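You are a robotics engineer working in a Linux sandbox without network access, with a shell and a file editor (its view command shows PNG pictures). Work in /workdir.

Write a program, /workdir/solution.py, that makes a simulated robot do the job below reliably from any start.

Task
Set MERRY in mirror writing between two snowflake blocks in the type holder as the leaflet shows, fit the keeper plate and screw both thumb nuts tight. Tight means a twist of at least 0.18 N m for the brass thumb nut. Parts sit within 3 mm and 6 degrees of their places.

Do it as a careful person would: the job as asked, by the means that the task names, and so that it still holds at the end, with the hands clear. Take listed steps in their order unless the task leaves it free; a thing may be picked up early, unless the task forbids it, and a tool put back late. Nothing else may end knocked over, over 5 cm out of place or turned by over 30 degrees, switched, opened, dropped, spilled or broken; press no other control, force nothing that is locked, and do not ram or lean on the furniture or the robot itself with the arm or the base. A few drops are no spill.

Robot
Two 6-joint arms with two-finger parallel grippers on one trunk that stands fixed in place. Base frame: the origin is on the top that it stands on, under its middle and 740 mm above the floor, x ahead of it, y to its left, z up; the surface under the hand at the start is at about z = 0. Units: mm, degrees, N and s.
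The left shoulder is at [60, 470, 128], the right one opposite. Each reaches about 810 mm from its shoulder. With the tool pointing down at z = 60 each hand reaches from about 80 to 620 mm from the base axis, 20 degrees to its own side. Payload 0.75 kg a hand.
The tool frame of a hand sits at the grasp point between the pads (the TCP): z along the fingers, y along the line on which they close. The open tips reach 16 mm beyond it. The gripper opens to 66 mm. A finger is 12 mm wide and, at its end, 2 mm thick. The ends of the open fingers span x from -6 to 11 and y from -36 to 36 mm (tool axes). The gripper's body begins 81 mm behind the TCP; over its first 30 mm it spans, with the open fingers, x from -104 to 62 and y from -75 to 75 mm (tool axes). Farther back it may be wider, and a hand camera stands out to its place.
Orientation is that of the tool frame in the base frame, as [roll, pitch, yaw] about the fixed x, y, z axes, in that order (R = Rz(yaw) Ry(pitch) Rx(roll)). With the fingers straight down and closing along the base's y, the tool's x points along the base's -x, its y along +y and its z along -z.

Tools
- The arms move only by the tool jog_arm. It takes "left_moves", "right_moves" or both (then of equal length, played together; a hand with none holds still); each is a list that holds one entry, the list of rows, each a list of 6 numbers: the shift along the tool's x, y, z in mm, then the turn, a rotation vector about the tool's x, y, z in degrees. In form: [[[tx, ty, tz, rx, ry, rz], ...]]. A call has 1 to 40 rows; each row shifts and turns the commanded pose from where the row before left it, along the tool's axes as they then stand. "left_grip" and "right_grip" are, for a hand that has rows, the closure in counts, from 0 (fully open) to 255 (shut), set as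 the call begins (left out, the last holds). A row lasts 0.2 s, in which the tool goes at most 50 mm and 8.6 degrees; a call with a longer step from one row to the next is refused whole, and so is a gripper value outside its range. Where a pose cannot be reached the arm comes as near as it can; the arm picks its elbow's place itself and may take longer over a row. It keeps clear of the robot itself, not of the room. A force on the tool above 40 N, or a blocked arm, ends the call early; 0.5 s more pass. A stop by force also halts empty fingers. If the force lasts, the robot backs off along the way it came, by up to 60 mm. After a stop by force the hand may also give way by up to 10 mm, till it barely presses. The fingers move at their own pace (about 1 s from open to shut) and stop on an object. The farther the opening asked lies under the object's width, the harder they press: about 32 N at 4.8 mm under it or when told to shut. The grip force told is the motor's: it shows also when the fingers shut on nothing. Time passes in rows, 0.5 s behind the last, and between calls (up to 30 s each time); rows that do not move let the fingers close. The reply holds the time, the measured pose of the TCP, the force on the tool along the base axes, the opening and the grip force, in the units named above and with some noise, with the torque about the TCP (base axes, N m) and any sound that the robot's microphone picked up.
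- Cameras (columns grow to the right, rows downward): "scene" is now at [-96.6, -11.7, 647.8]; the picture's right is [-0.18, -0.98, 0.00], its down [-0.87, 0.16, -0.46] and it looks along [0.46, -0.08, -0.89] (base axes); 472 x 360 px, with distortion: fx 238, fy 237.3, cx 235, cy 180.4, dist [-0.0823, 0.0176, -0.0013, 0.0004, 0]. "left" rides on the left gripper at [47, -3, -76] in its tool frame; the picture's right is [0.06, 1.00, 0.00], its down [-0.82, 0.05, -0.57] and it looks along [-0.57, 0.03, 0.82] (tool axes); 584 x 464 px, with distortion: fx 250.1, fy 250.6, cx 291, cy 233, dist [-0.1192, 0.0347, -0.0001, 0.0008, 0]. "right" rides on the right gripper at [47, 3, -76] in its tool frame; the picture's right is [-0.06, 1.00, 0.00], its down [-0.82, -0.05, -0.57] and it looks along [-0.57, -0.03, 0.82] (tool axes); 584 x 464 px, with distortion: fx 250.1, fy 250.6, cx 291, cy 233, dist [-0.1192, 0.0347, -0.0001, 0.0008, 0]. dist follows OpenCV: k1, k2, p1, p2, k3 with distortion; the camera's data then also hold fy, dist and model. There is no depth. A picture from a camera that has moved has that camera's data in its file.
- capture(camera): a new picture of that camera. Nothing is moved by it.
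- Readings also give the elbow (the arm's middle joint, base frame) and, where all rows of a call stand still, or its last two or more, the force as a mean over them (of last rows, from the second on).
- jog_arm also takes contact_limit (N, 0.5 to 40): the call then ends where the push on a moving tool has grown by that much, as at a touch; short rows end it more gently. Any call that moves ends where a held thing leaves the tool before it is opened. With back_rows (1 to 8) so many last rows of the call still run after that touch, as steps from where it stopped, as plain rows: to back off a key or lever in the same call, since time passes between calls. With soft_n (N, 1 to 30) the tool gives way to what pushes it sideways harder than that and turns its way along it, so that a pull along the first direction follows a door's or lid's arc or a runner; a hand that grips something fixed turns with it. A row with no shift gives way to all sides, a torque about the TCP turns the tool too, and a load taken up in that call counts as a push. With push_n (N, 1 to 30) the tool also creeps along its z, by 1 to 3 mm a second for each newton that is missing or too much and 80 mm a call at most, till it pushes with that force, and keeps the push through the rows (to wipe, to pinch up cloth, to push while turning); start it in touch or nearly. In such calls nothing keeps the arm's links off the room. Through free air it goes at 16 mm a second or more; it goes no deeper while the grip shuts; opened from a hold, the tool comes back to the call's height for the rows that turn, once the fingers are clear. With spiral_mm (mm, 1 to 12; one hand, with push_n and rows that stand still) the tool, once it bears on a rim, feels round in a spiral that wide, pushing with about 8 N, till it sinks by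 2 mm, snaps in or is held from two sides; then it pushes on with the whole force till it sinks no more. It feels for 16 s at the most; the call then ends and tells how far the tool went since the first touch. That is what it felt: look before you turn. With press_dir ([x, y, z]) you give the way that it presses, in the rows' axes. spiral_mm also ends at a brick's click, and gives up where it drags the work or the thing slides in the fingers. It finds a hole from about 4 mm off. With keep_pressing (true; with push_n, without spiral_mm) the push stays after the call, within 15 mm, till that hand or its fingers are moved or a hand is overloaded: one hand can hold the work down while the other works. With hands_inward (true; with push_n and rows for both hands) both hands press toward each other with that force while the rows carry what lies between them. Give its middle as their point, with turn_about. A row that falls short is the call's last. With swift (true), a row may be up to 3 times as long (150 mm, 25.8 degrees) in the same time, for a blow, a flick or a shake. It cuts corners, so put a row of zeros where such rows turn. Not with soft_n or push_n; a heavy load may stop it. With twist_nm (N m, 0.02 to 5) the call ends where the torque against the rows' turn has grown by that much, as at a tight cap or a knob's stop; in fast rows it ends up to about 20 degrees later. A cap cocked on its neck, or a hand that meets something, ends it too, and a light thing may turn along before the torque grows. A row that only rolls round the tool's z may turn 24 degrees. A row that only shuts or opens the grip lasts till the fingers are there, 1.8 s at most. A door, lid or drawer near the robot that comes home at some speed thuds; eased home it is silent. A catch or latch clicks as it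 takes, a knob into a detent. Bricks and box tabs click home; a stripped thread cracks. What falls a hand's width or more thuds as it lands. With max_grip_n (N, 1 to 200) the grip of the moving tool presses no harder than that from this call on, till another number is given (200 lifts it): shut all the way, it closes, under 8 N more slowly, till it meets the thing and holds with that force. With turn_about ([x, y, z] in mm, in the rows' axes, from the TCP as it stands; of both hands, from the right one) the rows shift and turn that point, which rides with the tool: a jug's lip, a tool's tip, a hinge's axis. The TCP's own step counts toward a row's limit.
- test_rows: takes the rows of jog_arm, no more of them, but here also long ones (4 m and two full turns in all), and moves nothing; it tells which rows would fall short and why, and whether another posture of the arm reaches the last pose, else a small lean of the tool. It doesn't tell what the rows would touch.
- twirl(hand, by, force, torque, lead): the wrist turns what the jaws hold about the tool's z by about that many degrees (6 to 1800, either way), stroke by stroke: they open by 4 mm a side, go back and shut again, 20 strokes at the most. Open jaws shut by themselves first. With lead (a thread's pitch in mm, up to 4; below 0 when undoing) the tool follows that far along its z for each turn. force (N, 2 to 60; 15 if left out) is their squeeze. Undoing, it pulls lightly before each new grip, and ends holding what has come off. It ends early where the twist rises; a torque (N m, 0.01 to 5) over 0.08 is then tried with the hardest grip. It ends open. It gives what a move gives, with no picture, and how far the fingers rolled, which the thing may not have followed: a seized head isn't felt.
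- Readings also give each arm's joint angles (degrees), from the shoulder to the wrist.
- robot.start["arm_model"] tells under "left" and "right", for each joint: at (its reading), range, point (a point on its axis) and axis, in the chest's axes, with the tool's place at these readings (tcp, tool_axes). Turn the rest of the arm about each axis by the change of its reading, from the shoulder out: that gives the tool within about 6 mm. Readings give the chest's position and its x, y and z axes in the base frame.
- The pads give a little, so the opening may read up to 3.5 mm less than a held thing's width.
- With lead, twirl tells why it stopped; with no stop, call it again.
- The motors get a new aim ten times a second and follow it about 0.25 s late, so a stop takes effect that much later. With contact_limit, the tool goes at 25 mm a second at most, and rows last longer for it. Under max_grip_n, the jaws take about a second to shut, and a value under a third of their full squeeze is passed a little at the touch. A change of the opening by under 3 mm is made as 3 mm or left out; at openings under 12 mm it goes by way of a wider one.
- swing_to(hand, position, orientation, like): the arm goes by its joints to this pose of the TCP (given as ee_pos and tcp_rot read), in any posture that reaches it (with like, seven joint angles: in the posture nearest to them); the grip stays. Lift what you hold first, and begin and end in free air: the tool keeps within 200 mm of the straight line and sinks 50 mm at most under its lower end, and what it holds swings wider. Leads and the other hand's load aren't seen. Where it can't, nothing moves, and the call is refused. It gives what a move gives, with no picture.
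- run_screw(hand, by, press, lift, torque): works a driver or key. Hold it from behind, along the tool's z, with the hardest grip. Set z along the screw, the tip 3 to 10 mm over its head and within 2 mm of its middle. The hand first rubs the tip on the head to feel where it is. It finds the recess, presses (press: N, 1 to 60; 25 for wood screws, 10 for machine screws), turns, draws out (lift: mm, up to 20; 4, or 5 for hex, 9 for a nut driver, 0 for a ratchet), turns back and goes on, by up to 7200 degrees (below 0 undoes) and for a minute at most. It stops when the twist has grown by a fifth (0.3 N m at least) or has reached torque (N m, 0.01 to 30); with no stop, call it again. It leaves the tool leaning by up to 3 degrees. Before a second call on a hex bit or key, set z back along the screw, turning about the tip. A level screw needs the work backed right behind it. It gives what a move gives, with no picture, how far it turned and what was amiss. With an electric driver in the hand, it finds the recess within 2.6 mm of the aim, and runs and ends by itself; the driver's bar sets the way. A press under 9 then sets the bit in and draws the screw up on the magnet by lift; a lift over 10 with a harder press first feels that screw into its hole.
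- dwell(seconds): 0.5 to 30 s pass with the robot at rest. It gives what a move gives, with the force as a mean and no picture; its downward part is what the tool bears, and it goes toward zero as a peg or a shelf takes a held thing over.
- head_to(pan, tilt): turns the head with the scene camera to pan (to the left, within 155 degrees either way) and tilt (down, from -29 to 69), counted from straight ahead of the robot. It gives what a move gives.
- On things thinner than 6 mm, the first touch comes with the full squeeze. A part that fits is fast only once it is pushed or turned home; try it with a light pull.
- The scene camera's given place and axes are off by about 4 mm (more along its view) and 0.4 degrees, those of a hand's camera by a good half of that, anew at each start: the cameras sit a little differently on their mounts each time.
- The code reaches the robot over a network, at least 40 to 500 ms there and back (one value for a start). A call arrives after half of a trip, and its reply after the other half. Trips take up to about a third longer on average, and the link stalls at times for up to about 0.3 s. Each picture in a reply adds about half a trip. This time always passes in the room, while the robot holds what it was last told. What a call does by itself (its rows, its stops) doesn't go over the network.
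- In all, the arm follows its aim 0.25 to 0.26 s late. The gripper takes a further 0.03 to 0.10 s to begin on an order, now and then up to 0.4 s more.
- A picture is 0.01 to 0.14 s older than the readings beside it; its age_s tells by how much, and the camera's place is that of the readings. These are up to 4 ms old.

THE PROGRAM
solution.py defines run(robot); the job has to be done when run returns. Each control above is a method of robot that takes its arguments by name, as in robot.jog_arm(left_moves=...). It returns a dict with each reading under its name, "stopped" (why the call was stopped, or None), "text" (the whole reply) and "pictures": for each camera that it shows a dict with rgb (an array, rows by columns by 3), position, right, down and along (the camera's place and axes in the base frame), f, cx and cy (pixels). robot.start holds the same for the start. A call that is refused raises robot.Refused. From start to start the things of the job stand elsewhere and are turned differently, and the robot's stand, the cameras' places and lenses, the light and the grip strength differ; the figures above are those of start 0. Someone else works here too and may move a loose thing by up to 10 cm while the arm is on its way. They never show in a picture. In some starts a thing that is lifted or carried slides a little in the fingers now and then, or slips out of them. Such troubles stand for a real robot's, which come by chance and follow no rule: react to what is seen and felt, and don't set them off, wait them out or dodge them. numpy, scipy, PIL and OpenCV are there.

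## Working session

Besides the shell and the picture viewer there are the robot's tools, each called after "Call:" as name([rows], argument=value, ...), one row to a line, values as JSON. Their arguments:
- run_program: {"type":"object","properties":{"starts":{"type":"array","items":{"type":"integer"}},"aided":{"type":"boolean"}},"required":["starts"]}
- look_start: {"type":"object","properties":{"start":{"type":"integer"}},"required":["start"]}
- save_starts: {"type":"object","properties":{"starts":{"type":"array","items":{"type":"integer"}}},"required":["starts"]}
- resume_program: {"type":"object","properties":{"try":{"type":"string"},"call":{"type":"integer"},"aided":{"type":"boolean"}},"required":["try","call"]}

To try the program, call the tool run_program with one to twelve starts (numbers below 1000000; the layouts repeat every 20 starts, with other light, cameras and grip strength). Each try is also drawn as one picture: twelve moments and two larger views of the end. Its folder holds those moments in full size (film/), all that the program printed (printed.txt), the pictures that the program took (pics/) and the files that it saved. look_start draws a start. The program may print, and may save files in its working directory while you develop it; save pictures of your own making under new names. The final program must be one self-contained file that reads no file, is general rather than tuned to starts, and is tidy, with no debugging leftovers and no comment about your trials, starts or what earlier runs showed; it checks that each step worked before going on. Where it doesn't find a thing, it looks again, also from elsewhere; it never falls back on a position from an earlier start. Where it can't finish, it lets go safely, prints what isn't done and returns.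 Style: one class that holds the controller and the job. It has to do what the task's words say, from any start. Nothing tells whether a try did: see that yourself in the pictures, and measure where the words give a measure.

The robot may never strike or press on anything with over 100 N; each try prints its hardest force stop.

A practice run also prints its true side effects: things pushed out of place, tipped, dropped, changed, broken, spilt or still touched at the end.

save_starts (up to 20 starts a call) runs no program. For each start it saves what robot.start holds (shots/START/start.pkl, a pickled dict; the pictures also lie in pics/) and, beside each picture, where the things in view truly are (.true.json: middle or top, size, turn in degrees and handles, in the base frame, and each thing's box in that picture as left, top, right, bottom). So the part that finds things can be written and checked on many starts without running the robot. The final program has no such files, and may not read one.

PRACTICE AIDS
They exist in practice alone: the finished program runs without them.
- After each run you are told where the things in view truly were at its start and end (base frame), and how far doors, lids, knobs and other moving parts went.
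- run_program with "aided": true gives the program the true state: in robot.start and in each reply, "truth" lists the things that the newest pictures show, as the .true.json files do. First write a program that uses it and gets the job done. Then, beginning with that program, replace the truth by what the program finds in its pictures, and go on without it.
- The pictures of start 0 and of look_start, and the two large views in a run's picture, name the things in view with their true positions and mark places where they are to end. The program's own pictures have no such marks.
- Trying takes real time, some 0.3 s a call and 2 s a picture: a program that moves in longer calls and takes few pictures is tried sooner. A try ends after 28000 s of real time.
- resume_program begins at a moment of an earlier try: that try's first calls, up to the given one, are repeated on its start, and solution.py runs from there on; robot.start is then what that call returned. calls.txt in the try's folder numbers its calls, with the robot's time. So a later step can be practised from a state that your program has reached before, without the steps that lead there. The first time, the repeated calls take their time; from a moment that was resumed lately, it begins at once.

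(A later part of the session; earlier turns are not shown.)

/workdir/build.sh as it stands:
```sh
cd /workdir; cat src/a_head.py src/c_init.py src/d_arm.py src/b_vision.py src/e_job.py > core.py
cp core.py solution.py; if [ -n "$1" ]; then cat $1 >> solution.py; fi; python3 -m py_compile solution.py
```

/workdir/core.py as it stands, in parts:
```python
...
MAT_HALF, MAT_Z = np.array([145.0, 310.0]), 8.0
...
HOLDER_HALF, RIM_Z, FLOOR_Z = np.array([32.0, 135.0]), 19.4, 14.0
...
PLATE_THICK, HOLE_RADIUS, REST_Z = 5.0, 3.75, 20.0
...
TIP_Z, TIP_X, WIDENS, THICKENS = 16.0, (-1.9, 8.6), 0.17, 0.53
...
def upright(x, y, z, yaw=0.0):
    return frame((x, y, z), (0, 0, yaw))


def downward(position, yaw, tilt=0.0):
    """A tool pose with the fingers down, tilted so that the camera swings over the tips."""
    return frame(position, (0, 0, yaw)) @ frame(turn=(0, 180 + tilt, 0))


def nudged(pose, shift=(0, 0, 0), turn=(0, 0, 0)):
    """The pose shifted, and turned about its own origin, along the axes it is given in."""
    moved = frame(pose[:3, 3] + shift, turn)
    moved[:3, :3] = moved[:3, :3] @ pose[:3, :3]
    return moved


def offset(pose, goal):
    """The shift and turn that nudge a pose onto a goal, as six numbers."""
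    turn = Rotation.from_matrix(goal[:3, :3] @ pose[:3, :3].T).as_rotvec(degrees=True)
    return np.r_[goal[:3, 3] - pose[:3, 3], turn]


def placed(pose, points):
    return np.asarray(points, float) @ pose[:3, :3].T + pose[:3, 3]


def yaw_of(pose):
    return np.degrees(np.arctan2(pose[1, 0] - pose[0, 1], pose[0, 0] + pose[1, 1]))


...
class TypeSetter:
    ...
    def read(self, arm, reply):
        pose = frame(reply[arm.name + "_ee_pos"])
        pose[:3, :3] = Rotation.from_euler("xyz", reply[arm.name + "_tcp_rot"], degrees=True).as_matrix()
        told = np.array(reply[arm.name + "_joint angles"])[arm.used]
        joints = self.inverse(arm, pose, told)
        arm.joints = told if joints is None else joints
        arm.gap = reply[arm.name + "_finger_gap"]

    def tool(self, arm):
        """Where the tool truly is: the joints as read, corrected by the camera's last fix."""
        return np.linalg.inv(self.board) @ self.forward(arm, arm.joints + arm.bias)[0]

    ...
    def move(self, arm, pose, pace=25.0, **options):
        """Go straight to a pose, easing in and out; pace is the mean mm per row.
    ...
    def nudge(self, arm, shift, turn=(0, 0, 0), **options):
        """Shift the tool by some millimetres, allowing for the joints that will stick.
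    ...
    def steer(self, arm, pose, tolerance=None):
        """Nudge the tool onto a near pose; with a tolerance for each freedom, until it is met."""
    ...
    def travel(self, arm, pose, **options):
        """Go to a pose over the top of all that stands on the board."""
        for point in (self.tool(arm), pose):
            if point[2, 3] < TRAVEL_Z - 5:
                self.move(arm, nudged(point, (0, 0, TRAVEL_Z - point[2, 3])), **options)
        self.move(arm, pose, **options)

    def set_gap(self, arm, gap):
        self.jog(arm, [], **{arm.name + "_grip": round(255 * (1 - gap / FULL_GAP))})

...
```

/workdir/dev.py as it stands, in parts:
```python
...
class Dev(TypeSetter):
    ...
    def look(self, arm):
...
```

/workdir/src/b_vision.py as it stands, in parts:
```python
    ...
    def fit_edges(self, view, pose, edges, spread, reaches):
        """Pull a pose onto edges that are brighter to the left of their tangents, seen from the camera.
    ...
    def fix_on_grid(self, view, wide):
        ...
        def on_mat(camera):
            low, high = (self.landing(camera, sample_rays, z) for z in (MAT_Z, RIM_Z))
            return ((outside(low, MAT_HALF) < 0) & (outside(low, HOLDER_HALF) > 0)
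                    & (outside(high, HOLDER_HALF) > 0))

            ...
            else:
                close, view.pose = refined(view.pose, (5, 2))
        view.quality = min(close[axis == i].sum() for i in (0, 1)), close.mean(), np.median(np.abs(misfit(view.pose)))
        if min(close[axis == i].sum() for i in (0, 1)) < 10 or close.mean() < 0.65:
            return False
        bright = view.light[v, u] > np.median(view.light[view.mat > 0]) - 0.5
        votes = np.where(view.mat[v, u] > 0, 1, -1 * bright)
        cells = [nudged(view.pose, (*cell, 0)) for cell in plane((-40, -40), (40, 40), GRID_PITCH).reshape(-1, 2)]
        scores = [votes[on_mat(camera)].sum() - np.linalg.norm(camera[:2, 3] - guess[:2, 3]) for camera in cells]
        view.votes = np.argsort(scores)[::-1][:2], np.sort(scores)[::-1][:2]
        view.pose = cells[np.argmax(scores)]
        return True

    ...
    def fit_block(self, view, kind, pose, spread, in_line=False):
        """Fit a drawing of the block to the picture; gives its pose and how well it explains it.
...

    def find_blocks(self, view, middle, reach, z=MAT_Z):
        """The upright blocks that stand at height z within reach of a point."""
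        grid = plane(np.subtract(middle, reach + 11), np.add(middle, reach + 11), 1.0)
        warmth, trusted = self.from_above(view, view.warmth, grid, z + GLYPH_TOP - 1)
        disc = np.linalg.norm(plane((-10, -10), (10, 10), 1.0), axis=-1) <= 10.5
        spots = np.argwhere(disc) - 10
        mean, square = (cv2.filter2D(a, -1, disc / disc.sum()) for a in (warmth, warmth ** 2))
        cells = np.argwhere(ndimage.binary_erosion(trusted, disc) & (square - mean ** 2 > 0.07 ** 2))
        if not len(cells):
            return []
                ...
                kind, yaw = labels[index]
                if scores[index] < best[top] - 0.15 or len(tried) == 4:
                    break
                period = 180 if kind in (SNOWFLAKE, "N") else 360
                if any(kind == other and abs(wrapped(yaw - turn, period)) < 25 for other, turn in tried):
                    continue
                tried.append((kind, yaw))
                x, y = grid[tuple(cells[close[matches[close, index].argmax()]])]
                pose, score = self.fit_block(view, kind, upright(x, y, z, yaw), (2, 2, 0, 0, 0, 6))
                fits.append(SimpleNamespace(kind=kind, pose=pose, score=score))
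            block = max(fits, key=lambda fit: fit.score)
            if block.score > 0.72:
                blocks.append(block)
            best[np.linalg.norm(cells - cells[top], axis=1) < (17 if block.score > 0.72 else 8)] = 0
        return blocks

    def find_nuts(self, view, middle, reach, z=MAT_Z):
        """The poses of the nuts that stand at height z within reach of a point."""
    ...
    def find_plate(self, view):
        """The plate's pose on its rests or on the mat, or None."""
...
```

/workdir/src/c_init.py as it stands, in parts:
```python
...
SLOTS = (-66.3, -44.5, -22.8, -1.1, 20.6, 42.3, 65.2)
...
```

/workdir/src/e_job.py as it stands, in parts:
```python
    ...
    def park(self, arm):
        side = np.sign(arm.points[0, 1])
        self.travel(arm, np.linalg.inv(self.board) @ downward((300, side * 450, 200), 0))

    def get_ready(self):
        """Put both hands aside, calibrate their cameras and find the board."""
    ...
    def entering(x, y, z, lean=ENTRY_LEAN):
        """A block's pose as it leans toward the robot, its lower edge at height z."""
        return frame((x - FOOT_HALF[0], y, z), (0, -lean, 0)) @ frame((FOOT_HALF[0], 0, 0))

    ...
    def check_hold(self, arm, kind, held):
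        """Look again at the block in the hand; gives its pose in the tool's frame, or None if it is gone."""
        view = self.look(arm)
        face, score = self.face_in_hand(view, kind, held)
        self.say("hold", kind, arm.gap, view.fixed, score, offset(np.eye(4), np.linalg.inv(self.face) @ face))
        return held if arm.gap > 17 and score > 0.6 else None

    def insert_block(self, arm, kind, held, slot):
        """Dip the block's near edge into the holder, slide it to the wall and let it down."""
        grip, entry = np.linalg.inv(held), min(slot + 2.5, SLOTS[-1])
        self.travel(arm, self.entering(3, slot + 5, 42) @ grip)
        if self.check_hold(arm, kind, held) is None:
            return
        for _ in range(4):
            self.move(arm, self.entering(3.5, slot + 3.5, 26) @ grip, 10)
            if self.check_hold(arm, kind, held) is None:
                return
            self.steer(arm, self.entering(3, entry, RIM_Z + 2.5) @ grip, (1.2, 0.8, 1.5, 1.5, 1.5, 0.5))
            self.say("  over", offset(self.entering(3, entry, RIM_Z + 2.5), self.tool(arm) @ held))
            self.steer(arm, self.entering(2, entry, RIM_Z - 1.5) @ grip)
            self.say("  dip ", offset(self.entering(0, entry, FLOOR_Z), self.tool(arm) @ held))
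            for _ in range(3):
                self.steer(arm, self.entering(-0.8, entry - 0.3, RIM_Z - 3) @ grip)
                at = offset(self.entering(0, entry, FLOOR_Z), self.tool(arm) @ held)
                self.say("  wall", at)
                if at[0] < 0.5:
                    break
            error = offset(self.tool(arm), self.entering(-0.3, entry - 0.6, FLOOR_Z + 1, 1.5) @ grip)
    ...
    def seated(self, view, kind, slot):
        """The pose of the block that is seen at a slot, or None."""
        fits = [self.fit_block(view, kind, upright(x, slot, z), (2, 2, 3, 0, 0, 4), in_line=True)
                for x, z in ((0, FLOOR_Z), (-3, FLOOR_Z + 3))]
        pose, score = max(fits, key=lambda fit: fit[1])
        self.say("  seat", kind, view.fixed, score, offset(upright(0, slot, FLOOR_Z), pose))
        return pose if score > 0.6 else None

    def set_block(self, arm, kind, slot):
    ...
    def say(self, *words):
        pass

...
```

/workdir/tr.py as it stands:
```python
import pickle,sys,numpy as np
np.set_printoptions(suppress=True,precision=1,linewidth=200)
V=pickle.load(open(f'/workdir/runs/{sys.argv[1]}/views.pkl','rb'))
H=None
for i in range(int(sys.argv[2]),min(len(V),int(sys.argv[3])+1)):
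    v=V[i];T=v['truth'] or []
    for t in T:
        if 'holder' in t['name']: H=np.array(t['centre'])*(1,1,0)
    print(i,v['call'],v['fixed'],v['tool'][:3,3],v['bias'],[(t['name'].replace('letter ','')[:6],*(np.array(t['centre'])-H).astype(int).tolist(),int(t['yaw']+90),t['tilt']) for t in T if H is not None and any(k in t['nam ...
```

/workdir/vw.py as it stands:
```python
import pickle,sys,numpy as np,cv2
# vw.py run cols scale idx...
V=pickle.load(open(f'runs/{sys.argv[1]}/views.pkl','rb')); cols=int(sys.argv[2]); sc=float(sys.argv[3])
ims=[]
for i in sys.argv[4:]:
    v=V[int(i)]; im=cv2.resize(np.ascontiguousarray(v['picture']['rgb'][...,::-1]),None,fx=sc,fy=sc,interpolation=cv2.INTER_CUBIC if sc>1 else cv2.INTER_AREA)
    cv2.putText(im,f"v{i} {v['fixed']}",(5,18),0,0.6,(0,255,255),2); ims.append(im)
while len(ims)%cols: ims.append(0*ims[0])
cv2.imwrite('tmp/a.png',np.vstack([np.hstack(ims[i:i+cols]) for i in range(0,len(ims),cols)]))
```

```bash
cd /workdir && python3 tr.py 012_start10 18 44 "R" "E" | cut -c1-260; python3 vw.py 012_start10 3 0.9 26 27 28 32 34 35
```

```text
18 75 True [ 87.1 276.9  80.9] [ 0.3 -0.4 -0.1 -0.8  3.2  1.7] []
19 77 True [ 89.  277.3  54.9] [ 0.3 -0.4 -0.1 -0.7  3.1  1.6] []
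20 81 True [ 87.  277.5  30.9] [ 0.4 -0.4 -0.2 -0.6  3.3  1.4] []
21 86 True [ 91.6 263.2  57.7] [ 0.5 -0.6  0.2 -1.7  2.8  2.5] []
22 94 True [ 90.4 275.9  84.1] [ 0.4 -0.3 -0.1 -1.3  3.3  2.4] []
23 96 True [ 89.6 277.1  54.4] [ 0.4 -0.4 -0.1 -1.5  3.3  2.5] []
24 100 True [ 88.8 279.   30.2] [ 0.5 -0.4 -0.  -1.3  3.3  2.4] []
25 104 True [  0.7 -13.4  71.6] [ 0.3 -0.7 -0.  -0.6  2.8  1.9] []
26 106 True [ -0.4 -10.7  50.3] [ 0.3 -0.7 -0.  -0.6  2.8  1.9] []
27 116 True [ -1.  -10.5  39.5] [ 0.4 -0.7  0.  -0.7  2.9  2.1] []
28 125 True [ -3.  -15.7  47.3] [ 0.3 -0.7  0.1 -0.7  2.8  2.1] []
29 129 True [-87.4 162.9  82.9] [ 0.1 -0.8  0.1 -0.1  2.9  1.2] []
30 131 True [-87.5 163.   54.2] [ 0.3 -0.8  0.  -0.1  2.9  1.2] []
31 135 True [-85.8 163.9  31.7] [ 0.3 -0.9  0.1  0.1  2.9  1. ] []
32 139 True [ 3.  11.4 65.3] [ 0.3 -0.7 -0.  -0.5  2.9  1.8] []
33 141 True [-0.3 10.2 52.5] [ 0.3 -0.7  0.  -0.5  2.8  1.8] []
34 150 True [-1.1  7.7 41.6] [ 0.4 -0.7  0.1 -0.7  2.9  2. ] []
35 152 True [-3.4 12.8 44.6] [ 0.3 -0.7 -0.  -0.4  2.8  1.7] []
36 162 True [-1.   9.  41.6] [ 0.4 -0.7  0.  -0.7  2.9  2. ] []
37 164 True [-3.3 11.2 47. ] [ 0.3 -0.7 -0.  -0.4  2.8  1.7] []
38 176 True [-1.3 10.6 41.7] [ 0.4 -0.7  0.1 -0.6  2.9  1.9] []
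39 178 True [-3.6  9.8 46.4] [ 0.3 -0.7  0.1 -0.4  2.8  1.7] []
40 184 True [-1.1  9.2 41.7] [ 0.3 -0.7  0.  -0.6  2.9  1.9] []
41 187 True [-2.   9.4 61.7] [ 0.3 -0.6  0.  -0.6  2.9  2. ] []
42 191 True [ 96.7 215.7  78.3] [ 0.2 -0.3 -0.  -1.   3.2  2. ] []
43 193 True [100.5 214.5  54.6] [ 0.3 -0.4 -0.  -1.   3.2  2. ] []
44 197 True [ 99.5 214.5  31.5] [ 0.3 -0.4  0.  -0.9  3.2  2. ] []
```

View /workdir/tmp/a.png

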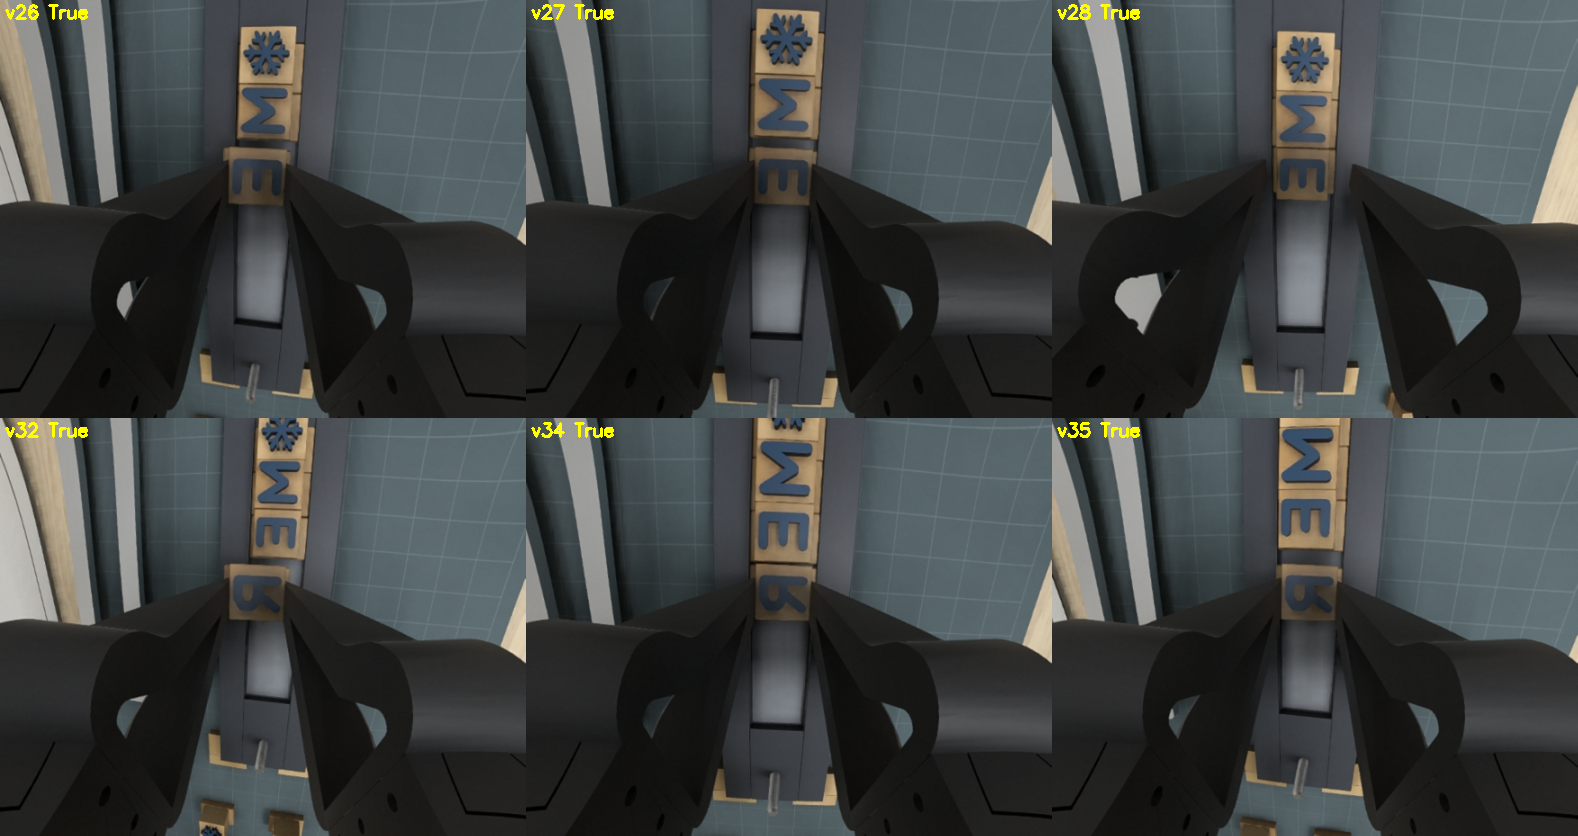

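```bash
cd /workdir && head -90 runs/012_start10/out.txt | cut -c1-170; ls runs/012_start10 runs/012_start10/film
```

```text
[8 v-1] LOOK 0 [-8.2  8.8 -2.9  2.4  2.3  0.5] (array([12, 17]), array([875.9, 662.9])) 1 [241.3 -57.2  -0.7] (np.int64(44), np.float64(1.0), np.float64(0.416058736321003
[23 v6] grip snowflake 20.80 True 0.93 [-0.2  0.9  0.7 -0.1 -0.3  0.1]
[23 v6] face 0.96 [ 0.  -0.2  2.2 -0.   0.  -0.2]
[27 v6] LOOK 7 [ 5.5  0.8 -0.1  0.1 -0.4  1. ] (array([12, 13]), array([1528.8, 1425.1])) 1 [240.5 -58.7   2.6] (np.int64(37), np.float64(1.0), np.float64(0.3438182826183
[27 v7] hold snowflake 20.80 True 0.95 [-0.   0.1 -0.6  0.   0.  -0.1]
[29 v7] LOOK 8 [-0.4  0.3  0.1  0.   0.1 -0.1] (array([12, 13]), array([1552.4, 1550. ])) 1 [240.5 -58.5   2.6] (np.int64(28), np.float64(1.0), np.float64(0.4017630389836
[29 v8] hold snowflake 20.80 True 0.95 [-0.   0.1 -0.5  0.  -0.  -0. ]
[35 v8]   over [-1.1  0.8 -3.1  0.7  0.3 -0.2]
[36 v8]   dip  [ 2.   0.9  4.6  0.7  0.3 -0.2]
[37 v8]   wall [ 0.6  0.3  4.6  0.7  0.3 -0.3]
[38 v8]   wall [-0.7 -1.3  5.2  0.5  0.2 -0.3]
[39 v8]   flat [-0.2  1.6  0.9  0.  -1.7 -0.2]
[40 v8] LOOK 9 [ 0.1  0.3 -0.3  0.1  0.1  0. ] (array([12, 13]), array([1828.9, 1817. ])) 1 [240.5 -58.4   2.5] (np.int64(25), np.float64(1.0), np.float64(0.3335213102568
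[40 v9] hold snowflake 20.80 True 0.96 [-0.   0.  -0.1 -0.   0.   0. ]
[40 v9]   seen [-0.2  1.9  0.6  0.2 -1.6 -0.2]
[41 v9]   slid [-0.3  0.1  0.7  0.1 -1.6 -0.3]
[44 v10]   seat snowflake True 0.96 [-0.3  0.3  0.2  0.   0.  -0.2]
[54 v13] grip M 20.80 True 0.92 [-0.2 -0.2  0.  -0.4 -0.2  0.3]
[54 v13] face 0.97 [ 0.1 -0.2  1.7  0.   0.  -0.1]
[58 v13] LOOK 14 [ 2.3 -0.6 -1.1 -0.6 -0.2  0.4] (array([12, 13]), array([1702.8, 1640. ])) 1 [240.9 -58.3   2.7] (np.int64(39), np.float64(1.0), np.float64(0.28482853017
[58 v14] hold M 20.80 True 0.96 [-0.1  0.1 -0.3 -0.  -0.  -0.2]
[60 v15] hold M 20.80 True 0.96 [-0.1  0.1 -0.4 -0.   0.  -0.2]
[63 v15]   over [-0.4 -0.4  0.9  0.3  0.  -0.2]
[64 v15]   dip  [ 2.3 -0.5  3.6  0.6  0.1 -0.2]
[65 v15]   wall [ 0.1 -1.9  3.7  0.6 -0.  -0.4]
[66 v15]   flat [-0.2  2.9  1.  -0.3 -1.4 -0.2]
[67 v15] LOOK 16 [-0.   0.5 -0.6  0.1  0.1  0.1] (array([12, 11]), array([2024.8, 2004.9])) 1 [240.8 -58.3   2.6] (np.int64(27), np.float64(1.0), np.float64(0.35571258040
[67 v16] hold M 20.80 True 0.97 [-0.   0.  -0.2 -0.   0.  -0.1]
[67 v16]   seen [-0.2  3.5  0.4 -0.2 -1.3 -0.2]
[68 v16]   slid [-0.5 -0.1  0.1 -0.2 -1.2 -0. ]
[71 v17]   seat M True 0.96 [-0.4  0.4  0.9  0.   0.  -0.1]
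[81 v20] grip E 20.80 True 0.90 [ 0.4 -0.7  1.3  0.1 -0.2 -0.1]
[81 v20] face 0.97 [ 0.   0.4  3.9 -0.  -0.  -0. ]
[86 v21] hold E 20.80 True 0.94 [ 0.   0.  -1.3 -0.   0.  -0.1]
[100 v24] grip E 20.80 True 0.94 [-0.1 -1.   2.   0.1 -0.1  0.4]
[100 v24] face 0.98 [-0.  -0.2  3.7 -0.   0.   0.1]
[104 v24] LOOK 25 [-0.1 -1.4  3.  -0.7  0.4 -0.1] (array([12, 11]), array([1827.2, 1783.3])) 1 [240.8 -58.2   2.9] (np.int64(39), np.float64(0.9880952380952381), np.float
[104 v25] hold E 20.80 True 0.98 [-0.  -0.1 -3.   0.   0.   0. ]
[106 v26] hold E 20.80 True 0.97 [-0.  -0.1 -3.   0.  -0.  -0. ]
[110 v26]   over [ 0.1 -0.3 -0.5  0.5 -0.1 -0.2]
[111 v26]   dip  [ 3.1 -0.1  4.3  0.2 -0.1 -0.3]
[112 v26]   wall [ 2.7 -1.2  4.1 -0.1 -0.5 -0. ]
[113 v26]   wall [ 1.8 -1.3  3.8 -0.  -0.6  0.1]
[114 v26]   wall [-0.1 -0.8  2.8 -0.1 -0.6  0.4]
[115 v26]   flat [-0.4  3.8  4.  -0.4 -1.7 -0.2]
[116 v27] hold E 20.80 True 0.98 [-0.  -0.1 -2.7  0.   0.   0. ]
[116 v27]   seen [-0.6  4.7  3.4 -0.2 -1.6 -0.3]
[122 v27]   slid [-0.2 -2.   2.9 -0.3 -1.2 -0.5]
[125 v28]   seat E True 0.98 [-0.6 -0.3  3.   0.   0.   0.1]
[135 v31] grip R 20.80 True 0.93 [-0.1 -1.   0.5 -0.2 -0.2  0.6]
[135 v31] face 0.98 [-0.1 -0.2  2.6 -0.   0.  -0.1]
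[139 v32] hold R 20.80 True 0.97 [-0.  -0.4 -3.1  0.   0.   0.2]
[141 v33] hold R 20.80 True 0.97 [-0.  -0.4 -3.   0.  -0.   0.3]
[144 v33]   over [-1.2 -0.2 -1.1 -0.2  0.1 -0. ]
[145 v33]   dip  [ 2.2  0.4  5.6 -0.1  0.2 -0.1]
[146 v33]   wall [ 2.2 -0.5  5.  -0.2  0.1 -0. ]
[147 v33]   wall [ 2.  -1.1  5.  -0.2  0.   0.1]
[148 v33]   wall [-0.1 -2.9  3.5 -0.1 -0.  -0.1]
[149 v33]   flat [-0.7  0.1  4.7 -0.7 -1.7  0.1]
[150 v34] hold R 20.80 True 0.97 [ 0.  -0.4 -3.2  0.   0.   0.3]
[150 v34]   seen [-0.5  1.   4.  -0.5 -1.6  0.1]
[152 v35] hold R 20.80 True 0.97 [-0.  -0.3 -3.1  0.  -0.   0.3]
[158 v35]   over [-0.8  0.9 -0.6  0.1  0.4 -0.4]
[159 v35]   dip  [ 2.9 -0.9  9.  -0.3  0.2 -0.4]
[160 v35]   wall [ 0.3 -1.6  3.1 -0.9 -0.  -0.4]
[161 v35]   flat [-0.1  1.3  4.1 -0.6 -1.5  0.1]
[162 v36] hold R 20.80 True 0.97 [ 0.  -0.3 -3.3 -0.   0.   0.2]
[162 v36]   seen [-0.4  2.3  4.  -0.5 -1.5  0.1]
[164 v37] hold R 20.80 True 0.97 [-0.  -0.3 -3.   0.   0.   0.1]
[170 v37]   over [ 0.2  0.5 -1.3 -0.4 -0.2 -0.3]
[171 v37]   dip  [ 2.9 -0.7  5.3 -0.9 -0.4 -0.3]
[172 v37]   wall [ 2.1 -1.5  4.3 -1.3 -0.6 -0.2]
[173 v37]   wall [ 1.5 -1.5  4.2 -1.4 -0.8 -0.1]
[174 v37]   wall [ 0.2 -0.9  3.3 -1.3 -0.7  0.2]
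[175 v37]   flat [-0.1  3.   4.4 -0.7 -2.1  0.2]
[176 v38] hold R 20.80 True 0.97 [ 0.  -0.3 -3.2  0.  -0.  -0. ]
[176 v38]   seen [-0.5  3.9  4.1 -0.6 -2.1  0.1]
[178 v39] hold R 20.80 True 0.97 [-0.  -0.3 -3.1  0.  -0.  -0. ]
[180 v39]   over [-0.4  0.6  1.4 -0.   0.8 -0.3]
[181 v39]   dip  [ 3.3 -1.6 10.2 -0.5  0.6 -0.3]
[182 v39]   wall [ 0.1 -1.2  2.9 -1.2  0.4 -0.2]
[183 v39]   flat [-0.4  2.1  4.5 -0.6 -1.8 -0.2]
[184 v40] hold R 20.80 True 0.97 [ 0.  -0.3 -3.1  0.  -0.   0.1]
[184 v40]   seen [-0.4  2.5  4.1 -0.4 -1.7 -0.2]
[187 v41]   seat R True 0.00 [0. 0. 0. 0. 0. 0.]
[191 v41] LOOK 42 [-0.3  1.9 -2.5  0.6  0.3 -0.1] (array([12, 11]), array([1887.1, 1756.9])) 1 [240.7 -58.3   2.9] (np.int64(50), np.float64(1.0), np.float64(0.3155693034
[197 v44] grip R 20.80 True 0.94 [ 0.1  0.2  0.7  0.4  0.3 -0. ]
[197 v44] face 0.97 [-0.1 -0.2  2.4  0.   0.   0.2]
[201 v44] LOOK 45 [ 0.  -1.3  3.1 -0.7  0.1  0. ] (array([12, 11]), array([1873.4, 1823.4])) 1 [240.7 -58.3   2.9] (np.int64(41), np.float64(1.0), np.float64(0.3480459709
[201 v45] hold R 20.80 True 0.97 [-0.   0.   0.  -0.   0.  -0.1]
runs/012_start10:
calls.txt
film
film.png
out.txt
pics
printed.txt
solution.py
views.pkl

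runs/012_start10/film:
00_0s.png
01_17s.png
02_37s.png
03_63s.png
04_87s.png
05_111s.png
06_134s.png
07_173s.png
08_216s.png
09_267s.png
10_313s.png
11_369s.png
```

```bash
cd /workdir && python3 vw.py 012_start10 3 0.9 31 32 40 41 45 46; grep -n "" runs/012_start10/calls.txt | sed -n '184,192p' | cut -c1-330
```

```text
184:184 254.2 s capture
185:185 255.6 s jog_arm
186:186 257.1 s jog_arm
187:187 257.4 s capture
188:188 258.6 s jog_arm
189:189 259.8 s jog_arm
190:190 262.8 s jog_arm
191:191 263.1 s capture
192:192 264.7 s jog_arm
```

View /workdir/tmp/a.png

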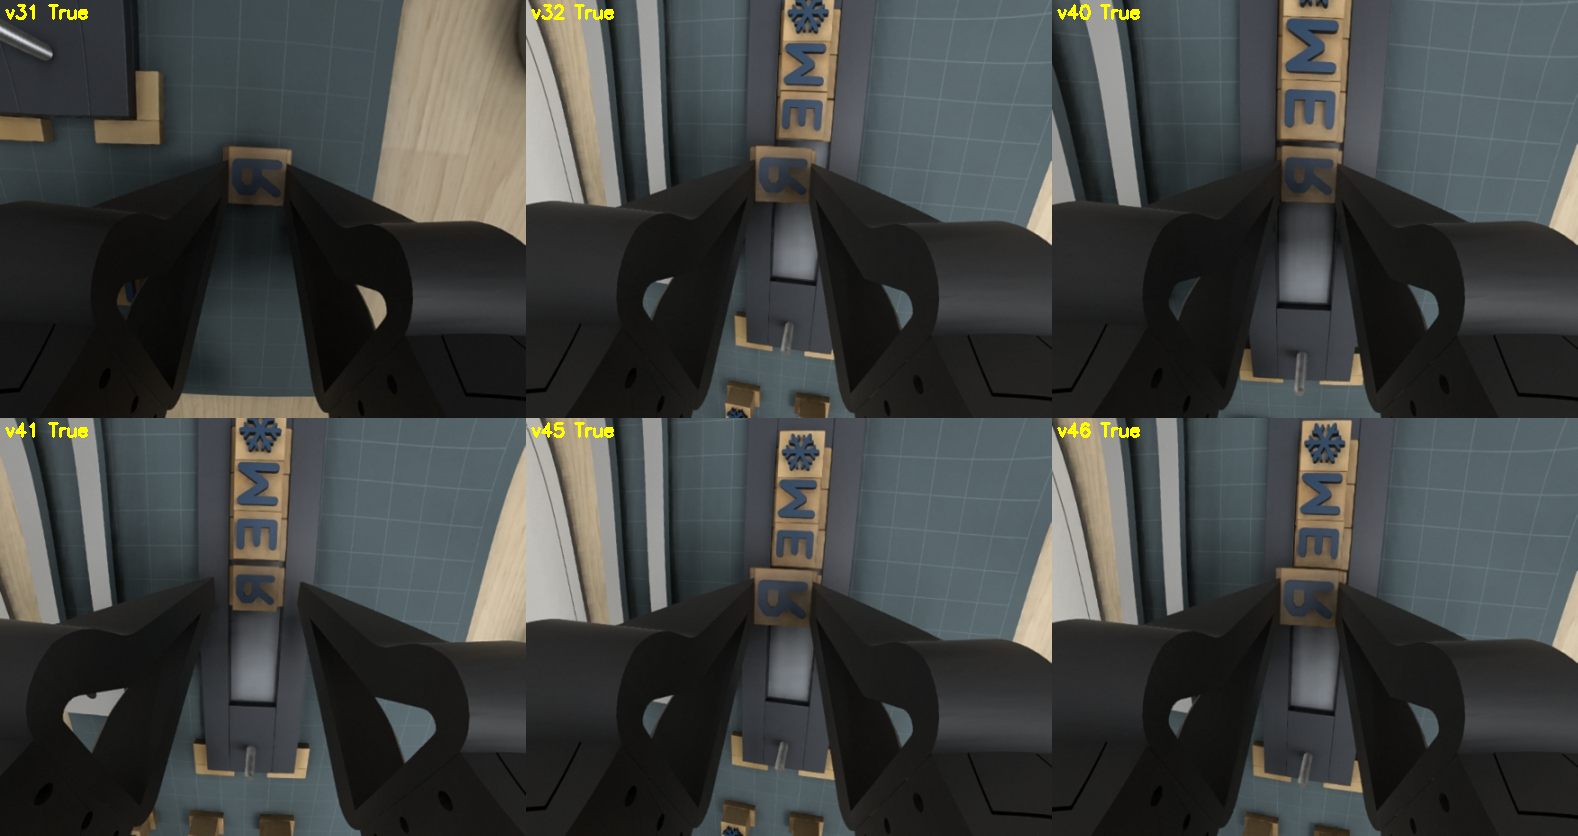

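```bash
cd /workdir && python3 - <<'EOF'
import re
p='src/b_vision.py'; s=open(p).read()
s=s.replace("""        scores = [votes[on_mat(camera)].sum() - np.linalg.norm(camera[:2, 3] - guess[:2, 3]) for camera in cells]
""","""        scores = [votes[on_mat(camera)].sum() - (1 if wide else 15) * np.linalg.norm(camera[:2, 3] - guess[:2, 3])
                  for camera in cells]
""")
s=s.replace('''    def find_blocks(self, view, middle, reach, z=MAT_Z):
        """The upright blocks that stand at height z within reach of a point."""''','''    def find_blocks(self, view, middle, reach, z=MAT_Z):
        """The upright blocks that stand at height z, on the mat or in the holder, within reach of a point."""''')
s=s.replace("""                pose, score = self.fit_block(view, kind, upright(x, y, z, yaw), (2, 2, 0, 0, 0, 6))
""","""                pose, score = self.fit_block(view, kind, upright(x, y, z, yaw), (2, 2, 0, 0, 0, 6), z > MAT_Z)
""")
open(p,'w').write(s)
p='src/e_job.py'; s=open(p).read()
s=s.replace("""        self.say("hold", kind, arm.gap, view.fixed, score, offset(np.eye(4), np.linalg.inv(self.face) @ face))
        return held if arm.gap > 17 and score > 0.6 else None
""","""        self.say("hold", kind, arm.gap, view.fixed, score, offset(np.eye(4), np.linalg.inv(self.face) @ face))
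        if arm.gap < 17 or score < 0.6:
            return None
        held[:], self.face = face @ np.linalg.inv(self.face) @ held, face
        return held
""")
s=s.replace("""        grip, entry = np.linalg.inv(held), min(slot + 2.5, SLOTS[-1])
        self.travel(arm, self.entering(3, slot + 5, 42) @ grip)
        if self.check_hold(arm, kind, held) is None:
            return
        for _ in range(4):
            self.move(arm, self.entering(3.5, slot + 3.5, 26) @ grip, 10)
            if self.check_hold(arm, kind, held) is None:
                return
""","""        grip, entry = np.linalg.inv(held), min(slot + 2.5, SLOTS[-1])
        self.travel(arm, self.entering(3, slot + 5, 42) @ grip)
        if self.check_hold(arm, kind, held) is None:
            return
        for _ in range(4):
            grip = np.linalg.inv(held)
            self.move(arm, self.entering(3.5, slot + 3.5, 26) @ grip, 10)
            if self.check_hold(arm, kind, held) is None:
                return
            grip = np.linalg.inv(held)
""")
s=s.replace("""        fits = [self.fit_block(view, kind, upright(x, slot, z), (2, 2, 3, 0, 0, 4), in_line=True)
                for x, z in ((0, FLOOR_Z), (-3, FLOOR_Z + 3))]
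        pose, score = max(fits, key=lambda fit: fit[1])
        self.say("  seat", kind, view.fixed, score, offset(upright(0, slot, FLOOR_Z), pose))
        return pose if score > 0.6 else None
""","""        blocks = self.find_blocks(view, (0, slot), 10, FLOOR_Z)
        self.say("  seat", kind, view.fixed, [(b.kind, round(b.score, 2), offset(upright(0, slot, FLOOR_Z), b.pose)) for b in blocks])
        return blocks[0].pose if blocks else None
""")
open(p,'w').write(s)
EOF
cat > x1.py <<'EOF'


def exp(self):
    self.get_ready()
    arm = self.right
    self.travel(arm, downward((0, -315, 140), -90, 20))
    view = self.look(arm)
    nuts = self.find_nuts(view, (0, -215), 125)
    self.say("nuts", [(n[:3, 3], round(yaw_of(n))) for n in nuts])
    self.travel(arm, downward((60, -170, 170), -90, 20))
    view = self.look(arm)
    plate = self.find_plate(view)
    self.say("plate", offset(np.eye(4), plate))
    self.travel(arm, downward((0, -160, 70), -90, 20)); self.look(arm)
    self.travel(arm, downward((0, 60, 70), -90, 20)); self.look(arm)
    plate = upright(*plate[:2, 3], REST_Z, yaw_of(plate))
    grip = downward((0, 0, 0), -90, 15)
    lowest, pad = placed(grip, [(TIP_X[0], 0, TIP_Z), (np.mean(TIP_X), 0, TIP_Z - 8)])
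    grip = nudged(grip, (-pad[0], -pad[1], -6 - lowest[2]))
    for h in (45, 16):
        (self.travel if h > 30 else self.move)(arm, nudged(plate @ grip, (0, 0, h)))
        view = self.look(arm)
        plate, share = self.fit_edges(view, plate, self.plate_edges, (4, 4, 0, 0, 0, 2), (8, 4, 2))
        self.say("plate", share, offset(np.eye(4), plate).round(2).tolist())
        p2, share = self.fit_edges(view, plate, self.plate_edges, (4, 4, 4, 2, 2, 2), (4, 2))
        self.say("  free", share, offset(np.eye(4), p2).round(2).tolist())
    self.move(arm, nudged(plate @ grip, (0, 0, 4)), 10)
    self.steer(arm, plate @ grip)
    self.set_gap(arm, 0)
    view = self.look(arm)
    plate, share = self.fit_edges(view, plate, self.plate_edges, (4, 4, 1, 1, 1, 2), (8, 4, 2))
    self.say("grip", arm.gap, share, offset(np.eye(4), plate).round(2).tolist(), offset(view.tool, plate @ grip))
    held = np.linalg.inv(view.tool) @ plate

    def hold():
        nonlocal held
        view = self.look(arm)
        pose, share = self.fit_edges(view, view.tool @ held, self.plate_edges, (2, 2, 3, 2, 1, 1), (8, 4, 2))
        self.say("hold", arm.gap, view.fixed, share, offset(view.tool @ held, pose).round(2).tolist(), "at", offset(np.eye(4), pose).round(2).tolist())
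        held = np.linalg.inv(view.tool) @ pose

    self.travel(arm, upright(0, 0, 62) @ np.linalg.inv(held))
    hold()
    self.move(arm, upright(0, 0, 50) @ np.linalg.inv(held), 10)
    hold()
    for _ in range(8):
        e = offset(self.tool(arm) @ held, upright(0, 0, 47))
        self.say("  err", e.round(2).tolist())
        if (np.abs(e) < (0.4, 0.4, 1.5, 1, 2, 0.15)).all():
            break
        self.nudge(arm, e[:3], e[3:] * (np.abs(e) > (0.4, 0.4, 1.5, 1, 2, 0.15))[3:])
    hold()
    for z in (44, 41, 38, 34, 30, 27):
        self.steer(arm, upright(0, 0, z) @ np.linalg.inv(held))
        self.say("  down", z, offset(np.eye(4), self.tool(arm) @ held).round(2).tolist(), self.last["right_force"])
        if z in (41, 27):
            hold()
    self.set_gap(arm, 66)
    self.move(arm, nudged(self.tool(arm), (0, 0, 40)))
    view = self.look(arm)
    pose, share = self.fit_edges(view, upright(0, 0, 20), self.plate_edges, (2, 2, 3, 2, 1, 1), (8, 4, 2))
    self.say("seat", share, offset(np.eye(4), pose).round(2).tolist())
    self.park(arm)


Dev.run = exp
EOF
cat dev.py x1.py > tmp/d.py && sh build.sh tmp/d.py
```

```text
(no output)
```

Call:
run_program(starts=[0], aided=true)

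```text
start 0: the program ran to its end; ended at 65 s after 51 calls; force stops 0; side effects: none; picture: runs/013_start0/film.png
truly, at the start (base frame, mm): snowflake type block middle [283.0, 135.0, 20.0], turned -105.0 degrees; letter m type block middle [164.0, 200.0, 20.0], turned -90.0 degrees; letter e type block middle [350.0, 200.0, 20.0], turned -90.0 degrees; letter r type block middle [181.0, 101.0, 20.0], turned -117.0 degrees; letter r type block middle [350.0, 148.0, 20.0], turned -90.0 degrees; letter y type block middle [226.0, 200.0, 20.0], turned -90.0 degrees; snowflake type block middle [164.0, 148.0, 20.0], turned -90.0 degrees; keeper plate middle [355.0, -100.0, 23.0], turned -90.0 degrees; brass thumb nut middle [280.0, -275.0, 16.0], turned -90.0 degrees; brass thumb nut middle [223.0, -258.0, 16.0], turned -101.0 degrees; leaflet middle [531.0, -83.0, 133.0], turned -91.0 degrees; iron type holder middle [250.0, -60.0, 26.0], turned -90.0 degrees; type project board middle [250.0, -60.0, 10.0], turned -90.0 degrees; letter n type block middle [288.0, 200.0, 20.0], turned -90.0 degrees; letter l type block middle [226.0, 148.0, 20.0], turned -90.0 degrees
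truly, at the end (base frame, mm): snowflake type block middle [283.0, 135.0, 20.0], turned -105.0 degrees; letter m type block middle [164.0, 200.0, 20.0], turned -90.0 degrees; letter e type block middle [350.0, 200.0, 20.0], turned -90.0 degrees; letter r type block middle [181.0, 101.0, 20.0], turned -117.0 degrees; letter r type block middle [350.0, 148.0, 20.0], turned -90.0 degrees; letter y type block middle [226.0, 200.0, 20.0], turned -90.0 degrees; snowflake type block middle [164.0, 148.0, 20.0], turned -90.0 degrees; keeper plate middle [253.0, -58.0, 35.0], turned -89.0 degrees; brass thumb nut middle [280.0, -275.0, 16.0], turned -90.0 degrees; brass thumb nut middle [223.0, -258.0, 16.0], turned -101.0 degrees; letter n type block middle [288.0, 200.0, 20.0], turned -90.0 degrees; tin middle [125.0, -655.0, 12.0], turned -90.0 degrees; letter l type block middle [226.0, 148.0, 20.0], turned -90.0 degrees; snowman middle [30.0, -650.0, 31.0], turned -90.0 degrees; iron type holder middle [250.0, -60.0, 26.0], turned -90.0 degrees; type project board middle [250.0, -60.0, 10.0], turned -90.0 degrees
```

```bash
cd /workdir && cut -c1-220 runs/013_start0/out.txt; python3 vw.py 013_start0 3 0.9 2 3 6 8 9 11
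```

```text
[8 v-1] LOOK 0 [-5.3  4.1  2.4  1.3 -0.1 -2.7] (array([12, 13]), array([1526.6, 1400.1])) 1 [249.6 -59.9   0. ] (np.int64(91), np.float64(1.0), np.float64(0.27576152148703986))
[8 v0] nuts [(array([ -27., -198.,    8.]), -10), (array([  30. , -215.1,    8. ]), 0)]
[10 v0] LOOK 1 [-0.5  2.5 -1.7  0.1  0.3  0. ] (array([12, 11]), array([1287.4,  915. ])) 1 [251.8 -57.7  -0.1] (np.int64(85), np.float64(1.0), np.float64(0.4147431754183426))
[10 v1] plate [105.2 -40.   20.1   0.2  -0.5  -0. ]
[13 v1] LOOK 2 [ 1.   3.4  0.4 -0.2  0.1 -0.1] (array([12, 11]), array([2146.5, 1680.8])) 1 [252.9 -58.1   1.2] (np.int64(76), np.float64(1.0), np.float64(0.3481340208042689))
[21 v4] plate 0.94 [105.05, -40.13, 20.0, 0.0, 0.0, -0.03]
[21 v4]   free 0.97 [105.05, -39.92, 20.44, 0.1, 0.21, -0.02]
[23 v5] plate 0.97 [105.02, -40.03, 20.0, 0.0, 0.0, 0.0]
[23 v5]   free 0.98 [105.01, -39.88, 20.21, 0.05, 0.13, 0.01]
[27 v6] grip 47.20 0.97 [105.03, -39.86, 19.97, 0.02, -0.03, -0.02] [-0.1 -0.4  0.9  0.1 -0.1  0.3]
[31 v7] hold 47.30 True 0.90 [-0.11, -0.08, -6.69, 0.37, -0.02, -0.58] at [0.34, 1.13, 54.58, 0.48, 0.48, -0.51]
[33 v8] hold 47.30 True 0.92 [-0.0, 0.01, 0.03, -0.0, 0.06, 0.0] at [0.82, 0.96, 49.57, 0.01, -0.23, -0.03]
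[33 v8]   err [-0.82, -0.96, -2.57, -0.01, 0.23, 0.03]
[34 v8]   err [0.32, 1.12, 0.68, 0.01, 0.4, 0.04]
[35 v8]   err [1.45, 1.01, 0.98, 0.02, 0.3, 0.01]
[36 v8]   err [1.27, -0.27, -0.08, 0.42, 0.11, 0.04]
[37 v8]   err [1.18, -0.47, -0.08, 0.42, 0.12, -0.06]
[38 v8]   err [0.16, 0.03, 0.32, 0.42, 0.12, -0.05]
[39 v9] hold 47.30 True 0.92 [0.0, -0.04, -0.03, -0.0, -0.08, -0.0] at [0.06, 0.84, 47.0, -0.53, -0.07, -0.02]
[40 v9]   down 44 [-0.06, -0.19, 42.96, -0.82, -0.01, 0.08] [-7.4, -12.6, -0.2]
[41 v9]   down 41 [0.8, 0.13, 42.97, -0.71, -0.21, 0.23] [-4.4, -8.4, 1.0]
[42 v10] hold 47.30 True 0.94 [-0.0, -0.03, 0.01, 0.02, 0.04, 0.01] at [1.42, 1.16, 42.99, -0.77, -0.04, 0.29]
[43 v10]   down 38 [1.41, 0.25, 41.58, -0.71, -0.17, 0.36] [-5.9, -11.6, 4.1]
[44 v10]   down 34 [1.92, 0.31, 38.14, -0.91, -0.09, 0.37] [-5.3, -14.5, 8.8]
[45 v10]   down 30 [2.52, 1.48, 31.0, 0.1, -0.75, 0.24] [1.6, -1.6, 17.9]
[46 v10]   down 27 [2.65, 1.78, 30.69, 0.91, -1.21, 0.09] [4.4, 1.2, 19.1]
[47 v11] hold 47.30 True 0.82 [-0.08, 3.51, 0.7, -6.61, 0.87, 0.66] at [2.74, 6.12, 31.84, -5.79, -0.24, 0.81]
[50 v12] seat 0.87 [2.86, -0.95, 31.89, -5.05, -0.05, 0.8]
```

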